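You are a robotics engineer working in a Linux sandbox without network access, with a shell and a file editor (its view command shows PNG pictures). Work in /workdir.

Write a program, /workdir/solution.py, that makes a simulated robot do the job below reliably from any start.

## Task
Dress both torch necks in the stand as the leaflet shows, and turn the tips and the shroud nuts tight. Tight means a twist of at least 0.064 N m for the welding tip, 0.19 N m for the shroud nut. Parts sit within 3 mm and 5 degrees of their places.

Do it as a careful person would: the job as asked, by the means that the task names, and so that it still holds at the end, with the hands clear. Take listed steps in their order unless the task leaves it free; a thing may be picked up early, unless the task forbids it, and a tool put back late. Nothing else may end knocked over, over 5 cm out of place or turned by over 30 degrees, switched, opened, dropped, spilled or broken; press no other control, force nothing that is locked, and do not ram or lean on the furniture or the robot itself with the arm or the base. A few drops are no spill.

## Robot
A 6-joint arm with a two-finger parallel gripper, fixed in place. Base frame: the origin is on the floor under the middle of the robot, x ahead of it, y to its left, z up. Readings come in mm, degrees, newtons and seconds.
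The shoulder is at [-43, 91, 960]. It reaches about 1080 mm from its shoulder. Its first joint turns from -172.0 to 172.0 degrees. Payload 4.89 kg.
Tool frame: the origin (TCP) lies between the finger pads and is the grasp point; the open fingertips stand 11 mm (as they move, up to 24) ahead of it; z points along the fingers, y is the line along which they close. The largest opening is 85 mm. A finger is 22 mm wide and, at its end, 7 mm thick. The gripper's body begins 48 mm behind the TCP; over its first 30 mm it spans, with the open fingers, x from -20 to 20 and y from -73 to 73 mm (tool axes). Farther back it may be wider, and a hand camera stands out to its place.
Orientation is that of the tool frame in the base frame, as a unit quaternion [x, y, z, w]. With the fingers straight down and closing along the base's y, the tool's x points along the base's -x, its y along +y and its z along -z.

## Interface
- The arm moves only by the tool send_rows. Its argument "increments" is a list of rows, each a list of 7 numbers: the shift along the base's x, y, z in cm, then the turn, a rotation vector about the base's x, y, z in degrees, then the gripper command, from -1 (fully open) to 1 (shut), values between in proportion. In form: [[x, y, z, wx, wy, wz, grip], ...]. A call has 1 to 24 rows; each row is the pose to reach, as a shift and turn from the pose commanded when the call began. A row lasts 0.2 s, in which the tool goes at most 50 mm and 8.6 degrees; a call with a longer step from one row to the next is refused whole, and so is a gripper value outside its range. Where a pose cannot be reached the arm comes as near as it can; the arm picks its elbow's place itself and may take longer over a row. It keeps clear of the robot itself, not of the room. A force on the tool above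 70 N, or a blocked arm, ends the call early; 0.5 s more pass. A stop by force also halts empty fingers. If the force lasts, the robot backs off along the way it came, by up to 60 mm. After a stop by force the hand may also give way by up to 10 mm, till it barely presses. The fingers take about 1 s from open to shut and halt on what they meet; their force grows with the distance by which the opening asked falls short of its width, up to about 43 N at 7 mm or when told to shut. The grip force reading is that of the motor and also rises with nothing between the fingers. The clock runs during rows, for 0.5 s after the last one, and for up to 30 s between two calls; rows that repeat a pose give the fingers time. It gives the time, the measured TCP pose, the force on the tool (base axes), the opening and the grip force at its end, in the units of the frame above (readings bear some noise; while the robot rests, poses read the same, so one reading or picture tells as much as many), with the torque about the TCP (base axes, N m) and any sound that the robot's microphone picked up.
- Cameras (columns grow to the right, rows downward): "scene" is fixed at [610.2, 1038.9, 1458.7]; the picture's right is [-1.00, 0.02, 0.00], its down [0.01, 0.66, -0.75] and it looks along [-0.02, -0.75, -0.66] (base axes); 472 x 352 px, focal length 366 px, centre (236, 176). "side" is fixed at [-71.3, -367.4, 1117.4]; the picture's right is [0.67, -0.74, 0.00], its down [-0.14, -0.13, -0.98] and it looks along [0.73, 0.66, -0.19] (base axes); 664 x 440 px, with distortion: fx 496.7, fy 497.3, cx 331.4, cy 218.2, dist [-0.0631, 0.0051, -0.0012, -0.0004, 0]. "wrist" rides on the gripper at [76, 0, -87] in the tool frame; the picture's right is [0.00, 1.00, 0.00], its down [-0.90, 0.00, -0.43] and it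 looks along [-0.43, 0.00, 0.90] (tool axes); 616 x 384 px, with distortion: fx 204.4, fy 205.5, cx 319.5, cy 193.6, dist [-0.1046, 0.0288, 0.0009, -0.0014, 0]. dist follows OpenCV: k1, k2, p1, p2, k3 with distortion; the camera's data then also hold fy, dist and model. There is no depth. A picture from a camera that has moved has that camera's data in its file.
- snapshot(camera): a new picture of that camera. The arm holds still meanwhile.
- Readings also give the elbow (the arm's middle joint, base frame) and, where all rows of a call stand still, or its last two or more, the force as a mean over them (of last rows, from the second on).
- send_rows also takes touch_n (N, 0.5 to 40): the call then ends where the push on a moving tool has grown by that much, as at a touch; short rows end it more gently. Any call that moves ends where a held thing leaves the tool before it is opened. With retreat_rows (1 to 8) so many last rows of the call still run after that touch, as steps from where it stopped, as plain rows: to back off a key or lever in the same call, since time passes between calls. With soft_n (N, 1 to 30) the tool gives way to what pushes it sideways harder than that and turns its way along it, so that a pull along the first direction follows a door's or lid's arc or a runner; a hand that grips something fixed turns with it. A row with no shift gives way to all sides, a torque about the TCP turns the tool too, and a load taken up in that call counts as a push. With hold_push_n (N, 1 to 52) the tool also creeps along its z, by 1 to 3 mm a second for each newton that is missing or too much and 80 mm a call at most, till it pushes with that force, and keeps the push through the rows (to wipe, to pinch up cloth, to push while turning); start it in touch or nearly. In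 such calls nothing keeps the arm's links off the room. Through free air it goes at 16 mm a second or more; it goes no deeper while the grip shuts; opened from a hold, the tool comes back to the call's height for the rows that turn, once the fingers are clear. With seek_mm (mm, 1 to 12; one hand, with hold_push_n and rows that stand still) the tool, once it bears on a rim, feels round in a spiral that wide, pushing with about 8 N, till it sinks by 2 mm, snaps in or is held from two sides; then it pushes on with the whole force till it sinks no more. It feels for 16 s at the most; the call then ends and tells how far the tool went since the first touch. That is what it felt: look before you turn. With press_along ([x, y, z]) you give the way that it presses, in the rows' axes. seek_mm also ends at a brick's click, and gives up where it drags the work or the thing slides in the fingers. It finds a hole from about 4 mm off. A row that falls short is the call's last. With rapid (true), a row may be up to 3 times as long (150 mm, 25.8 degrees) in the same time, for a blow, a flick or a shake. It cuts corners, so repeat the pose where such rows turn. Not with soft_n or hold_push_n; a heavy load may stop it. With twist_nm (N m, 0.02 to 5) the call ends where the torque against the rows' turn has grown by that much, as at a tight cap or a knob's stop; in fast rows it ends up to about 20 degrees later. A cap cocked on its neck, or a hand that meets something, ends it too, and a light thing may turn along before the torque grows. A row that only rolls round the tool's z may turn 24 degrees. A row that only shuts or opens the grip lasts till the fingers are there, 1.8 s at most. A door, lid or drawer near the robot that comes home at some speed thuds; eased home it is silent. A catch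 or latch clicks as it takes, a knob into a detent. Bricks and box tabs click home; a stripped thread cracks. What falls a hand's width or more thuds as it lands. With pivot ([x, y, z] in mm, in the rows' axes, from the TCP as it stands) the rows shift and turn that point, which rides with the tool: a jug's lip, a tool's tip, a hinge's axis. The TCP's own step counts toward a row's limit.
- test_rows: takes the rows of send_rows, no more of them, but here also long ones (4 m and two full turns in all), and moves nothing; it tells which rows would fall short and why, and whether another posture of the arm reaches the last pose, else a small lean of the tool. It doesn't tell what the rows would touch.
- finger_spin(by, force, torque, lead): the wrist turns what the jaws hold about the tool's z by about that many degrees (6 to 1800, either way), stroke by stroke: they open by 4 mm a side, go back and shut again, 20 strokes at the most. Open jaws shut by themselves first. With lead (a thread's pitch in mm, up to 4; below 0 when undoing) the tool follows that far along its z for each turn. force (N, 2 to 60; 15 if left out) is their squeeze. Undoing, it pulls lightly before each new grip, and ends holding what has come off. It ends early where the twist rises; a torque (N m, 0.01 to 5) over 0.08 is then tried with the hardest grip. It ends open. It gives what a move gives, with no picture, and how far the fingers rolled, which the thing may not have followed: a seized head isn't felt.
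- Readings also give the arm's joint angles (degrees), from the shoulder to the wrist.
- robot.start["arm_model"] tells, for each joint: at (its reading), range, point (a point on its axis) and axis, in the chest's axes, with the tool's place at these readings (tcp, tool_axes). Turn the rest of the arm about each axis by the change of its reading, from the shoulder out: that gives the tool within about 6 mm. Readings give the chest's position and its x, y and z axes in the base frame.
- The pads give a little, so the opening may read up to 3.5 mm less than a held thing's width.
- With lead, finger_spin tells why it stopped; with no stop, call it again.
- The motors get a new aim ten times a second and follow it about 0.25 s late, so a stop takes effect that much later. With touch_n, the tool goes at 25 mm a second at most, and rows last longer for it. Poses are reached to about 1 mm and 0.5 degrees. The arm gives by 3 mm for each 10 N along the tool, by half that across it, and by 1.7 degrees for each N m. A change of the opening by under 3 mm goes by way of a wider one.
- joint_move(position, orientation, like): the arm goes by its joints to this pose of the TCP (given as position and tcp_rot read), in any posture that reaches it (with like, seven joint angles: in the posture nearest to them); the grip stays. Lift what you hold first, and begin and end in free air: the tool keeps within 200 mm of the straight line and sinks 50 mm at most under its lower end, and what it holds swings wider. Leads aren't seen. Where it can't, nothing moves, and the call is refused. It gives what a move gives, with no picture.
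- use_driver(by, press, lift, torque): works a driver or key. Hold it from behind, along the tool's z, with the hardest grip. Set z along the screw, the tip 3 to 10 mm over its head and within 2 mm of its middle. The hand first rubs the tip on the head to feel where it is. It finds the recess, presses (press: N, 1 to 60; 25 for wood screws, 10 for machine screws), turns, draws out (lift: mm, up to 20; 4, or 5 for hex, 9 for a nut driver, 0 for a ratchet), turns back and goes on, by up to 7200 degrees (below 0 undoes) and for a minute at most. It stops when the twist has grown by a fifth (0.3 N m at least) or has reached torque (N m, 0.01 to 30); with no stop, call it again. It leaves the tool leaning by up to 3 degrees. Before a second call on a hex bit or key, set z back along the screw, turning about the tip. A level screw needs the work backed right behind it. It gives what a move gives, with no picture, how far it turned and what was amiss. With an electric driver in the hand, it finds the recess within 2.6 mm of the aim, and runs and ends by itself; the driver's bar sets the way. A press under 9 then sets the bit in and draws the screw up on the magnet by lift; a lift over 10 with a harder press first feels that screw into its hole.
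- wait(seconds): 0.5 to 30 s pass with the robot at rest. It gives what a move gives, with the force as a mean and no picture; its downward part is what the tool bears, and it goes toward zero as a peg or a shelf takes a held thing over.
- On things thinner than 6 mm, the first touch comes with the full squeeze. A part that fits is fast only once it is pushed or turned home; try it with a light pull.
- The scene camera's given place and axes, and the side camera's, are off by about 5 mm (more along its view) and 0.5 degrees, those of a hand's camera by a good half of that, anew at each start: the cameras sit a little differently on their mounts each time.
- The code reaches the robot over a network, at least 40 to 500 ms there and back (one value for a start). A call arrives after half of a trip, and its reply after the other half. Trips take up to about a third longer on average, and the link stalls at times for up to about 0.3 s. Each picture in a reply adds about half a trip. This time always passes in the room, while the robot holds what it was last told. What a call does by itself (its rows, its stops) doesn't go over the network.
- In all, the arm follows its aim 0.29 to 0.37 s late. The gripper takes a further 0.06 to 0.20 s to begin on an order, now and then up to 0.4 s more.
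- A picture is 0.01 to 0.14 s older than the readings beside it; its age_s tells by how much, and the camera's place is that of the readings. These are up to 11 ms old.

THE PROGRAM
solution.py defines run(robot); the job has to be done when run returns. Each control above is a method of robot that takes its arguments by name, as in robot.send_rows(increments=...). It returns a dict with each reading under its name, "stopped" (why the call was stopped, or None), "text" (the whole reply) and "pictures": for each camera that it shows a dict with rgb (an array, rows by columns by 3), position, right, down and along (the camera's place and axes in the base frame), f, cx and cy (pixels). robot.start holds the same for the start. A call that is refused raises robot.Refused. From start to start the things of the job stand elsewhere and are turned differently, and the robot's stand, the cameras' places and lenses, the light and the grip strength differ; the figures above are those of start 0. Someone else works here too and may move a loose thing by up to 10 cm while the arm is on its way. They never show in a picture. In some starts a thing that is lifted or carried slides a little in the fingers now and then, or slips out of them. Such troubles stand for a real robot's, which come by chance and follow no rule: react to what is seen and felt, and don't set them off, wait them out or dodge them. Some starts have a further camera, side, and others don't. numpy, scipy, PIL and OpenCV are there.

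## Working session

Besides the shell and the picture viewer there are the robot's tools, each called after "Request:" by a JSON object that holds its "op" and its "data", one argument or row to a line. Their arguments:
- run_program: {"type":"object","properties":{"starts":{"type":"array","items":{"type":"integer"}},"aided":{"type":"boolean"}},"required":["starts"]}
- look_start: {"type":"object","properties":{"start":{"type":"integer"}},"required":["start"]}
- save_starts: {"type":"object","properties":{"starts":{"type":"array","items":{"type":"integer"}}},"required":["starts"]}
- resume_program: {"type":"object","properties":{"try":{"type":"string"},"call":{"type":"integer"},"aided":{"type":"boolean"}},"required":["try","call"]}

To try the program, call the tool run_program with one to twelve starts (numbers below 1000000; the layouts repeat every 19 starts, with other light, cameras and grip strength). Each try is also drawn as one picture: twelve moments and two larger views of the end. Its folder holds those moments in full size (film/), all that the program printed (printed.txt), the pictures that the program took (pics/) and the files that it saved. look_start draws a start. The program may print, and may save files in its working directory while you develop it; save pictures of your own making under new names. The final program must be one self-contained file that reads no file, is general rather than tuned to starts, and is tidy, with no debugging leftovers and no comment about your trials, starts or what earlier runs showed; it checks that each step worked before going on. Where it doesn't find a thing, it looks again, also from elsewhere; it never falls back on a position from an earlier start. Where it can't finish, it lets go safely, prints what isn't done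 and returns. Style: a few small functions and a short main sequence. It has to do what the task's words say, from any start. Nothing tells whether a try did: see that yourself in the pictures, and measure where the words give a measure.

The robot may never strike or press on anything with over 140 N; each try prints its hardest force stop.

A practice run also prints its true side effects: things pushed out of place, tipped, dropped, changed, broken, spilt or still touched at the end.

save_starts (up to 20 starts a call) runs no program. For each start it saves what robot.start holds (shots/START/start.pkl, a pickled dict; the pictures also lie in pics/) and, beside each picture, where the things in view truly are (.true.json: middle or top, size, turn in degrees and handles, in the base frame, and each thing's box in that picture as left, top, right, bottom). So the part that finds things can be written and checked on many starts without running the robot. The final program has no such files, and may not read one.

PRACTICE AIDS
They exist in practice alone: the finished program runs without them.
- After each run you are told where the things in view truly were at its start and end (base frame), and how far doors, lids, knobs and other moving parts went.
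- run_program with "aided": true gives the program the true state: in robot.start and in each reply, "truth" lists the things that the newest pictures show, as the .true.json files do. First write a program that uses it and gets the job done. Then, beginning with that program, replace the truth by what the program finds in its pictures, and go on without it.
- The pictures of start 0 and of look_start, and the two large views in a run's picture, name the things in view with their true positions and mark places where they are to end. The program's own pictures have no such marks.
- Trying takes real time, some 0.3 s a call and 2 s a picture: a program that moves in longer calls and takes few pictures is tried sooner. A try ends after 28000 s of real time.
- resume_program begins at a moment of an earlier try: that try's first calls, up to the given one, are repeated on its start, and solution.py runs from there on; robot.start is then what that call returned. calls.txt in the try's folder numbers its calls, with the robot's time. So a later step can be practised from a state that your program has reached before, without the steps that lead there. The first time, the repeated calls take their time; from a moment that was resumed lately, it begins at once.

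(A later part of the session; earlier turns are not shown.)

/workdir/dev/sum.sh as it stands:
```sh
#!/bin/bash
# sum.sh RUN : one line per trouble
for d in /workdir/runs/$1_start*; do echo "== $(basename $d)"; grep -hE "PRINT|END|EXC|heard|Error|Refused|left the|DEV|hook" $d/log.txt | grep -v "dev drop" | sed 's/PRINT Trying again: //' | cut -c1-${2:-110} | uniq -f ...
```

Request:
{"op": "run_program", "data": {
  "starts": [190,191,192,193,194,195,196,201,203,204],
  "aided": true
}}

```text
start 190: the program ran to its end; ended at 875 s after 345 calls; force stops 0; side effects: none; picture: runs/031_start190/film.png
truly, at the start (base frame, mm): neck liner middle [783.0, 133.0, 772.0], turned -100.0 degrees; insulator ring middle [703.0, 456.0, 747.0], turned -88.0 degrees; gas diffuser middle [823.0, 457.0, 750.0], turned 125.0 degrees; spatter guard middle [623.0, 614.0, 747.0], turned 158.0 degrees; gas shroud middle [658.0, 51.0, 776.0], turned 113.0 degrees; neck liner middle [776.0, 89.0, 772.0], turned -100.0 degrees; insulator ring middle [579.0, 495.0, 747.0], turned -117.0 degrees; gas diffuser middle [909.0, 380.0, 750.0], turned -148.0 degrees; spatter guard middle [854.0, 538.0, 747.0], turned -115.0 degrees; gas shroud middle [637.0, 158.0, 776.0], turned 102.0 degrees; welding tip middle [768.0, 44.0, 802.0], turned -10.0 degrees; shroud nut middle [710.0, 238.0, 748.0], turned -173.0 degrees; welding tip middle [760.0, 0.0, 802.0], turned -10.0 degrees; shroud nut middle [867.0, -111.0, 748.0], turned -176.0 degrees; tip holder middle [772.0, 67.0, 764.0], turned -100.0 degrees
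truly, at the end (base frame, mm): neck liner middle [820.0, 173.0, 743.0], turned 74.0 degrees; insulator ring middle [703.0, 456.0, 747.0], turned -88.0 degrees; gas diffuser middle [823.0, 457.0, 750.0], turned 125.0 degrees; spatter guard middle [623.0, 614.0, 747.0], turned 158.0 degrees; gas shroud middle [658.0, 51.0, 776.0], turned 113.0 degrees; neck liner middle [776.0, 89.0, 772.0], turned -100.0 degrees; insulator ring middle [579.0, 495.0, 747.0], turned -117.0 degrees; gas diffuser middle [909.0, 380.0, 750.0], turned -148.0 degrees; spatter guard middle [854.0, 538.0, 747.0], turned -115.0 degrees; gas shroud middle [637.0, 158.0, 776.0], turned 102.0 degrees; welding tip middle [768.0, 44.0, 802.0], turned -10.0 degrees; shroud nut middle [710.0, 238.0, 748.0], turned -173.0 degrees; welding tip middle [760.0, 0.0, 802.0], turned -10.0 degrees; shroud nut middle [867.0, -111.0, 748.0], turned -176.0 degrees; tip holder middle [772.0, 67.0, 764.0], turned -100.0 degrees; leaflet middle [1088.0, 273.0, 873.0], turned -95.0 degrees

start 191: the program ran to its end; ended at 2413 s after 884 calls; force stops 0; side effects: none; picture: runs/031_start191/film.png
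truly, at the start (base frame, mm): insulator ring middle [628.0, 290.0, 747.0], turned 137.0 degrees; gas diffuser middle [833.0, 330.0, 750.0], turned -179.0 degrees; spatter guard middle [544.0, 357.0, 747.0], turned -47.0 degrees; gas shroud middle [781.0, 280.0, 776.0], turned 46.0 degrees; insulator ring middle [634.0, 376.0, 747.0], turned -80.0 degrees; gas diffuser middle [818.0, 383.0, 750.0], turned -59.0 degrees; spatter guard middle [475.0, 436.0, 747.0], turned -62.0 degrees; gas shroud middle [804.0, 148.0, 776.0], turned 66.0 degrees; welding tip middle [823.0, -41.0, 802.0], turned 16.0 degrees; shroud nut middle [629.0, -112.0, 748.0], turned -56.0 degrees; welding tip middle [836.0, -84.0, 802.0], turned 16.0 degrees; shroud nut middle [780.0, -168.0, 748.0], turned -51.0 degrees
truly, at the end (base frame, mm): insulator ring middle [720.0, 310.0, 847.0], turned 137.0 degrees; gas diffuser middle [720.0, 309.0, 864.0], turned -179.0 degrees; spatter guard middle [544.0, 357.0, 747.0], turned -47.0 degrees; gas shroud middle [559.0, 220.0, 776.0], turned 49.0 degrees; neck liner middle [720.0, 190.0, 840.0], turned -56.0 degrees; insulator ring middle [720.0, 190.0, 847.0], turned -109.0 degrees; gas diffuser middle [720.0, 190.0, 864.0], turned -74.0 degrees; spatter guard middle [475.0, 436.0, 747.0], turned -62.0 degrees; gas shroud middle [600.0, 40.0, 776.0], turned 52.0 degrees; welding tip middle [725.0, 250.0, 758.0], turned -82.0 degrees; shroud nut middle [629.0, -112.0, 748.0], turned -56.0 degrees; welding tip middle [720.0, 310.0, 890.0], turned -90.0 degrees; shroud nut middle [780.0, -168.0, 748.0], turned -51.0 degrees; leaflet middle [996.0, 223.0, 873.0], turned -95.0 degrees; tip holder middle [817.0, -19.0, 764.0], turned -74.0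 degrees

start 192: the program ran to its end; ended at 3309 s after 1299 calls; force stops 0; side effects: none; picture: runs/031_start192/film.png
truly, at the start (base frame, mm): neck liner middle [712.0, 184.0, 772.0], turned -88.0 degrees; insulator ring middle [502.0, 624.0, 747.0], turned 33.0 degrees; gas diffuser middle [823.0, 322.0, 750.0], turned 72.0 degrees; spatter guard middle [545.0, 354.0, 747.0], turned -63.0 degrees; gas shroud middle [630.0, 154.0, 776.0], turned 93.0 degrees; neck liner middle [713.0, 139.0, 772.0], turned -88.0 degrees; insulator ring middle [636.0, 569.0, 747.0], turned 140.0 degrees; gas diffuser middle [493.0, 379.0, 750.0], turned 27.0 degrees; spatter guard middle [792.0, 617.0, 747.0], turned 2.0 degrees; gas shroud middle [785.0, 43.0, 776.0], turned -113.0 degrees; welding tip middle [715.0, 94.0, 802.0], turned 2.0 degrees; shroud nut middle [771.0, 265.0, 748.0], turned -88.0 degrees; welding tip middle [717.0, 49.0, 802.0], turned 2.0 degrees; shroud nut middle [527.0, 228.0, 748.0], turned -137.0 degrees; tip holder middle [714.0, 116.0, 764.0], turned -88.0 degrees
truly, at the end (base frame, mm): neck liner middle [670.0, 410.0, 840.0], turned -60.0 degrees; insulator ring middle [670.0, 289.0, 847.0], turned 1.0 degrees; gas diffuser middle [670.0, 410.0, 864.0], turned 94.0 degrees; spatter guard middle [670.0, 410.0, 881.0], turned -61.0 degrees; gas shroud middle [670.0, 410.0, 876.0], turned 13.0 degrees; neck liner middle [670.0, 290.0, 840.0], turned -92.0 degrees; insulator ring middle [670.0, 410.0, 847.0], turned 124.0 degrees; gas diffuser middle [670.0, 290.0, 864.0], turned -7.0 degrees; spatter guard middle [670.0, 289.0, 881.0], turned -30.0 degrees; gas shroud middle [670.0, 290.0, 876.0],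 turned -157.0 degrees; welding tip middle [670.0, 410.0, 890.0], turned 30.0 degrees; shroud nut middle [670.0, 290.0, 841.0], turned -59.0 degrees; welding tip middle [670.0, 290.0, 890.0], turned 30.0 degrees; shroud nut middle [670.0, 410.0, 841.0], turned -39.0 degrees; tip holder middle [714.0, 116.0, 764.0], turned -87.0 degrees; leaflet middle [971.0, 286.0, 873.0], turned -90.0 degrees

start 193: the program ran to its end; ended at 2188 s after 800 calls; force stops 0; side effects: none; picture: runs/031_start193/film.png
truly, at the start (base frame, mm): insulator ring middle [761.0, 346.0, 747.0], turned -62.0 degrees; gas diffuser middle [634.0, 481.0, 750.0], turned 159.0 degrees; spatter guard middle [678.0, 297.0, 747.0], turned -119.0 degrees; gas shroud middle [720.0, -4.0, 776.0], turned 5.0 degrees; insulator ring middle [958.0, 488.0, 747.0], turned 99.0 degrees; gas diffuser middle [688.0, 193.0, 750.0], turned -48.0 degrees; spatter guard middle [904.0, 282.0, 747.0], turned 45.0 degrees; gas shroud middle [569.0, 2.0, 776.0], turned 8.0 degrees; welding tip middle [935.0, -54.0, 802.0], turned -4.0 degrees; shroud nut middle [814.0, -184.0, 748.0], turned -178.0 degrees; welding tip middle [932.0, -99.0, 802.0], turned -4.0 degrees; shroud nut middle [887.0, -255.0, 748.0], turned -17.0 degrees
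truly, at the end (base frame, mm): insulator ring middle [820.0, 260.0, 847.0], turned -62.0 degrees; gas diffuser middle [820.0, 140.0, 864.0], turned 59.0 degrees; spatter guard middle [820.0, 140.0, 881.0], turned -135.0 degrees; gas shroud middle [820.0, 260.0, 876.0], turned -27.0 degrees; insulator ring middle [820.0, 140.0, 847.0], turned 79.0 degrees; gas diffuser middle [820.0, 260.0, 864.0], turned -47.0 degrees; spatter guard middle [820.0, 260.0, 881.0], turned 44.0 degrees; gas shroud middle [820.0, 140.0, 876.0], turned -60.0 degrees; welding tip middle [820.0, 260.0, 890.0], turned 15.0 degrees; shroud nut middle [820.0, 260.0, 841.0], turned -51.0 degrees; welding tip middle [820.0, 140.0, 890.0], turned 15.0 degrees; shroud nut middle [820.0, 140.0, 841.0], turned 108.0 degrees; tip holder middle [936.0, -32.0, 764.0], turned -93.0 degrees; leaflet middle [1079.0, 201.0, 873.0], turned -91.0 degrees

start 194: the program ran to its end; ended at 883 s after 356 calls; force stops 0; side effects: none; picture: runs/031_start194/film.png
truly, at the start (base frame, mm): neck liner middle [839.0, 235.0, 772.0], turned -107.0 degrees; insulator ring middle [623.0, 449.0, 747.0], turned -6.0 degrees; gas diffuser middle [762.0, 702.0, 750.0], turned -89.0 degrees; spatter guard middle [760.0, 623.0, 747.0], turned 5.0 degrees; gas shroud middle [531.0, 76.0, 776.0], turned -42.0 degrees; neck liner middle [826.0, 192.0, 772.0], turned -107.0 degrees; insulator ring middle [525.0, 532.0, 747.0], turned 108.0 degrees; gas diffuser middle [751.0, 552.0, 750.0], turned -110.0 degrees; spatter guard middle [564.0, 604.0, 747.0], turned -112.0 degrees; gas shroud middle [638.0, -4.0, 776.0], turned 81.0 degrees; welding tip middle [813.0, 149.0, 802.0], turned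 -17.0 degrees; shroud nut middle [660.0, 248.0, 748.0], turned -114.0 degrees; welding tip middle [800.0, 106.0, 802.0], turned -17.0 degrees; shroud nut middle [807.0, 18.0, 748.0], turned 131.0 degrees; tip holder middle [820.0, 170.0, 764.0], turned -107.0 degrees
truly, at the end (base frame, mm): neck liner middle [720.0, 460.0, 840.0], turned -90.0 degrees; insulator ring middle [623.0, 449.0, 747.0], turned -6.0 degrees; gas diffuser middle [762.0, 702.0, 750.0], turned -89.0 degrees; spatter guard middle [760.0, 623.0, 747.0], turned 5.0 degrees; gas shroud middle [531.0, 76.0, 776.0], turned -42.0 degrees; neck liner middle [479.0, 338.0, 743.0], turned -161.0 degrees; insulator ring middle [525.0, 532.0, 747.0], turned 108.0 degrees; gas diffuser middle [751.0, 552.0, 750.0], turned -110.0 degrees; spatter guard middle [564.0, 604.0, 747.0], turned -112.0 degrees; gas shroud middle [638.0, -4.0, 776.0], turned 81.0 degrees; welding tip middle [813.0, 149.0, 802.0], turned -17.0 degrees; shroud nut middle [660.0, 248.0, 748.0], turned -114.0 degrees; welding tip middle [800.0, 106.0, 802.0], turned -17.0 degrees; shroud nut middle [807.0, 18.0, 748.0], turned 131.0 degrees; tip holder middle [819.0, 170.0, 764.0], turned -107.0 degrees

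start 195: the program ran to its end; ended at 2085 s after 699 calls; force stops 0; side effects: none; picture: runs/031_start195/film.png
truly, at the start (base frame, mm): insulator ring middle [749.0, 578.0, 747.0], turned 63.0 degrees; gas diffuser middle [614.0, 374.0, 750.0], turned -20.0 degrees; spatter guard middle [641.0, 258.0, 747.0], turned 52.0 degrees; gas shroud middle [745.0, -180.0, 776.0], turned 117.0 degrees; insulator ring middle [694.0, 520.0, 747.0], turned -77.0 degrees; gas diffuser middle [736.0, 527.0, 750.0], turned -103.0 degrees; spatter guard middle [780.0, 486.0, 747.0], turned -20.0 degrees; gas shroud middle [761.0, -68.0, 776.0], turned 72.0 degrees; welding tip middle [867.0, 2.0, 802.0], turned -10.0 degrees; shroud nut middle [681.0, 75.0, 748.0], turned -90.0 degrees; welding tip middle [859.0, -42.0, 802.0], turned -10.0 degrees; shroud nut middle [631.0, 188.0, 748.0], turned -165.0 degrees
truly, at the end (base frame, mm): insulator ring middle [770.0, 360.0, 847.0], turned 47.0 degrees; gas diffuser middle [770.0, 360.0, 864.0], turned -6.0 degrees; spatter guard middle [770.0, 240.0, 881.0], turned 52.0 degrees; gas shroud middle [770.0, 240.0, 876.0], turned 113.0 degrees; insulator ring middle [770.0, 240.0, 847.0], turned 177.0 degrees; gas diffuser middle [770.0, 240.0, 864.0], turned -118.0 degrees; spatter guard middle [770.0, 360.0, 881.0], turned -36.0 degrees; gas shroud middle [770.0, 360.0, 876.0], turned 46.0 degrees; welding tip middle [770.0, 360.0, 890.0], turned 15.0 degrees; shroud nut middle [770.0, 240.0, 841.0], turned 132.0 degrees; welding tip middle [770.0, 240.0, 890.0], turned 15.0 degrees; shroud nut middle [770.0, 360.0, 841.0], turned -62.0 degrees; leaflet middle [965.0, 396.0, 873.0], turned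 -94.0 degrees; tip holder middle [871.0, 24.0, 764.0], turned -100.0 degrees

start 196: the program ran to its end; ended at 1774 s after 678 calls; force stops 0; side effects: none; picture: runs/031_start196/film.png
truly, at the start (base frame, mm): insulator ring middle [755.0, 402.0, 747.0], turned -114.0 degrees; gas diffuser middle [547.0, 274.0, 750.0], turned -152.0 degrees; spatter guard middle [598.0, 244.0, 747.0], turned 41.0 degrees; gas shroud middle [610.0, -153.0, 776.0], turned -51.0 degrees; insulator ring middle [756.0, 473.0, 747.0], turned -69.0 degrees; gas diffuser middle [582.0, 533.0, 750.0], turned 38.0 degrees; spatter guard middle [539.0, 410.0, 747.0], turned -175.0 degrees; gas shroud middle [626.0, -1.0, 776.0], turned 52.0 degrees; welding tip middle [804.0, 38.0, 802.0], turned -8.0 degrees; shroud nut middle [917.0, -52.0, 748.0], turned 73.0 degrees; welding tip middle [798.0, -7.0, 802.0], turned -8.0 degrees; shroud nut middle [786.0, 331.0, 748.0], turned -116.0 degrees
truly, at the end (base frame, mm): insulator ring middle [720.0, 310.0, 847.0], turned -115.0 degrees; gas diffuser middle [720.0, 310.0, 864.0], turned -149.0 degrees; spatter guard middle [598.0, 244.0, 747.0], turned 41.0 degrees; gas shroud middle [610.0, -153.0, 776.0], turned -51.0 degrees; insulator ring middle [721.0, 190.0, 847.0], turned -91.0 degrees; gas diffuser middle [720.0, 190.0, 864.0], turned 8.0 degrees; spatter guard middle [539.0, 410.0, 747.0], turned -175.0 degrees; gas shroud middle [626.0, -1.0, 776.0], turned 52.0 degrees; welding tip middle [720.0, 310.0, 890.0], turned 15.0 degrees; shroud nut middle [917.0, -52.0, 748.0], turned 73.0 degrees; welding tip middle [807.0, 21.0, 794.0], turned -113.0 degrees; shroud nut middle [786.0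, 331.0, 748.0], turned -116.0 degrees; tip holder middle [808.0, 61.0, 764.0], turned -98.0 degrees; leaflet middle [996.0, 231.0, 873.0], turned -90.0 degrees

start 201: the program ran to its end; ended at 1198 s after 413 calls; force stops 0; side effects: none; picture: runs/031_start201/film.png
truly, at the start (base frame, mm): insulator ring middle [1052.0, 41.0, 747.0], turned 54.0 degrees; gas diffuser middle [867.0, 60.0, 750.0], turned -21.0 degrees; spatter guard middle [788.0, -167.0, 747.0], turned -44.0 degrees; gas shroud middle [667.0, -398.0, 776.0], turned 137.0 degrees; insulator ring middle [913.0, -56.0, 747.0], turned 66.0 degrees; gas diffuser middle [739.0, -38.0, 750.0], turned -71.0 degrees; spatter guard middle [777.0, -116.0, 747.0], turned -121.0 degrees; gas shroud middle [608.0, -148.0, 776.0], turned 178.0 degrees; welding tip middle [717.0, -501.0, 802.0], turned -23.0 degrees; shroud nut middle [719.0, -646.0, 748.0], turned 99.0 degrees; welding tip middle [699.0, -543.0, 802.0], turned -23.0 degrees; shroud nut middle [525.0, -459.0, 748.0], turned 136.0 degrees
truly, at the end (base frame, mm): neck liner middle [905.0, -184.0, 840.0], turned -138.0 degrees; insulator ring middle [906.0, -184.0, 847.0], turned 39.0 degrees; gas diffuser middle [867.0, 60.0, 750.0], turned -21.0 degrees; spatter guard middle [788.0, -167.0, 747.0], turned -44.0 degrees; gas shroud middle [667.0, -398.0, 776.0], turned 137.0 degrees; neck liner middle [820.0, -268.0, 840.0], turned -106.0 degrees; insulator ring middle [944.0, -167.0, 759.0], turned 96.0 degrees; gas diffuser middle [739.0, -38.0, 750.0], turned -71.0 degrees; spatter guard middle [777.0, -116.0, 747.0], turned -121.0 degrees; gas shroud middle [608.0, -148.0, 776.0], turned 178.0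 degrees; welding tip middle [717.0, -502.0, 802.0], turned -23.0 degrees; shroud nut middle [719.0, -646.0, 748.0], turned 99.0 degrees; welding tip middle [699.0, -543.0, 802.0], turned -23.0 degrees; shroud nut middle [525.0, -459.0, 748.0], turned 136.0 degrees; leaflet middle [1066.0, -336.0, 873.0], turned -131.0 degrees; tip holder middle [726.0, -481.0, 764.0], turned -113.0 degrees

start 203: the program ran to its end; ended at 1971 s after 788 calls; force stops 0; side effects: none; picture: runs/031_start203/film.png
truly, at the start (base frame, mm): neck liner middle [662.0, 47.0, 772.0], turned -103.0 degrees; insulator ring middle [562.0, 100.0, 747.0], turned 105.0 degrees; gas diffuser middle [656.0, 498.0, 750.0], turned -21.0 degrees; spatter guard middle [509.0, 491.0, 747.0], turned -142.0 degrees; gas shroud middle [758.0, -116.0, 776.0], turned -131.0 degrees; neck liner middle [651.0, 3.0, 772.0], turned -103.0 degrees; insulator ring middle [754.0, 243.0, 747.0], turned 127.0 degrees; gas diffuser middle [612.0, 417.0, 750.0], turned -143.0 degrees; spatter guard middle [565.0, 558.0, 747.0], turned 175.0 degrees; gas shroud middle [568.0, 274.0, 776.0], turned -157.0 degrees; welding tip middle [641.0, -41.0, 802.0], turned -13.0 degrees; shroud nut middle [766.0, 148.0, 748.0], turned 126.0 degrees; welding tip middle [631.0, -85.0, 802.0], turned -13.0 degrees; shroud nut middle [427.0, -17.0, 748.0], turned 19.0 degrees
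truly, at the end (base frame, mm): neck liner middle [670.0, 310.0, 840.0], turned -101.0 degrees; insulator ring middle [670.0, 190.0, 847.0], turned -20.0 degrees; gas diffuser middle [670.0, 190.0, 864.0], turned -16.0 degrees; spatter guard middle [670.0, 310.0, 881.0], turned -147.0 degrees; gas shroud middle [670.0, 190.0, 876.0], turned 92.0 degrees; neck liner middle [670.0, 190.0, 840.0], turned -85.0 degrees; insulator ring middle [670.0, 310.0, 847.0], turned 126.0 degrees; gas diffuser middle [670.0, 310.0, 864.0], turned -158.0 degrees; spatter guard middle [670.0, 190.0, 881.0], turned 144.0 degrees; gas shroud middle [670.0, 310.0, 876.0], turned 15.0 degrees; welding tip middle [670.0, 310.0, 890.0], turned 15.0 degrees; shroud nut middle [670.0, 310.0, 841.0], turned 144.0 degrees; welding tip middle [670.0, 190.0, 890.0], turned 155.0 degrees; shroud nut middle [670.0, 190.0, 841.0], turned -97.0 degrees; tip holder middle [646.0, -19.0, 764.0], turned -103.0 degrees; leaflet middle [940.0, 242.0, 873.0], turned -87.0 degrees

start 204: the program ran to its end; ended at 1848 s after 715 calls; force stops 0; side effects: none; picture: runs/031_start204/film.png
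truly, at the start (base frame, mm): neck liner middle [832.0, 212.0, 772.0], turned -91.0 degrees; insulator ring middle [892.0, 600.0, 747.0], turned -103.0 degrees; gas diffuser middle [682.0, 477.0, 750.0], turned 20.0 degrees; spatter guard middle [648.0, 622.0, 747.0], turned -88.0 degrees; gas shroud middle [734.0, 238.0, 776.0], turned -178.0 degrees; neck liner middle [831.0, 167.0, 772.0], turned -91.0 degrees; insulator ring middle [689.0, 397.0, 747.0], turned -21.0 degrees; gas diffuser middle [774.0, 588.0, 750.0], turned 76.0 degrees; spatter guard middle [844.0, 531.0, 747.0], turned -129.0 degrees; gas shroud middle [705.0, 152.0, 776.0], turned -175.0 degrees; welding tip middle [830.0, 122.0, 802.0], turned -1.0 degrees; shroud nut middle [854.0, -25.0, 748.0], turned -37.0 degrees; welding tip middle [830.0, 77.0, 802.0], turned -1.0 degrees; shroud nut middle [608.0, -17.0, 748.0], turned 135.0 degrees
truly, at the end (base frame, mm): neck liner middle [770.0, 460.0, 840.0], turned -79.0 degrees; insulator ring middle [770.0, 340.0, 847.0], turned -104.0 degrees; gas diffuser middle [770.0, 460.0, 864.0], turned 19.0 degrees; spatter guard middle [648.0, 622.0, 747.0], turned -88.0 degrees; gas shroud middle [610.0, 249.0, 776.0], turned -179.0 degrees; neck liner middle [770.0, 340.0, 840.0], turned -82.0 degrees; insulator ring middle [770.0, 460.0, 847.0], turned -21.0 degrees; gas diffuser middle [770.0, 340.0, 864.0], turned -64.0 degrees; spatter guard middle [844.0, 531.0, 747.0], turned -129.0 degrees; gas shroud middle [705.0, 152.0, 776.0], turned -175.0 degrees; welding tip middle [770.0, 460.0, 890.0], turned 30.0 degrees; shroud nut middle [854.0, -25.0, 748.0], turned -37.0 degrees; welding tip middle [792.0, 204.0, 746.0], turned -29.0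 degrees; shroud nut middle [608.0, -17.0, 748.0], turned 135.0 degrees; tip holder middle [831.0, 144.0, 764.0], turned -91.0 degrees; leaflet middle [1004.0, 322.0, 873.0], turned -89.0 degrees
```

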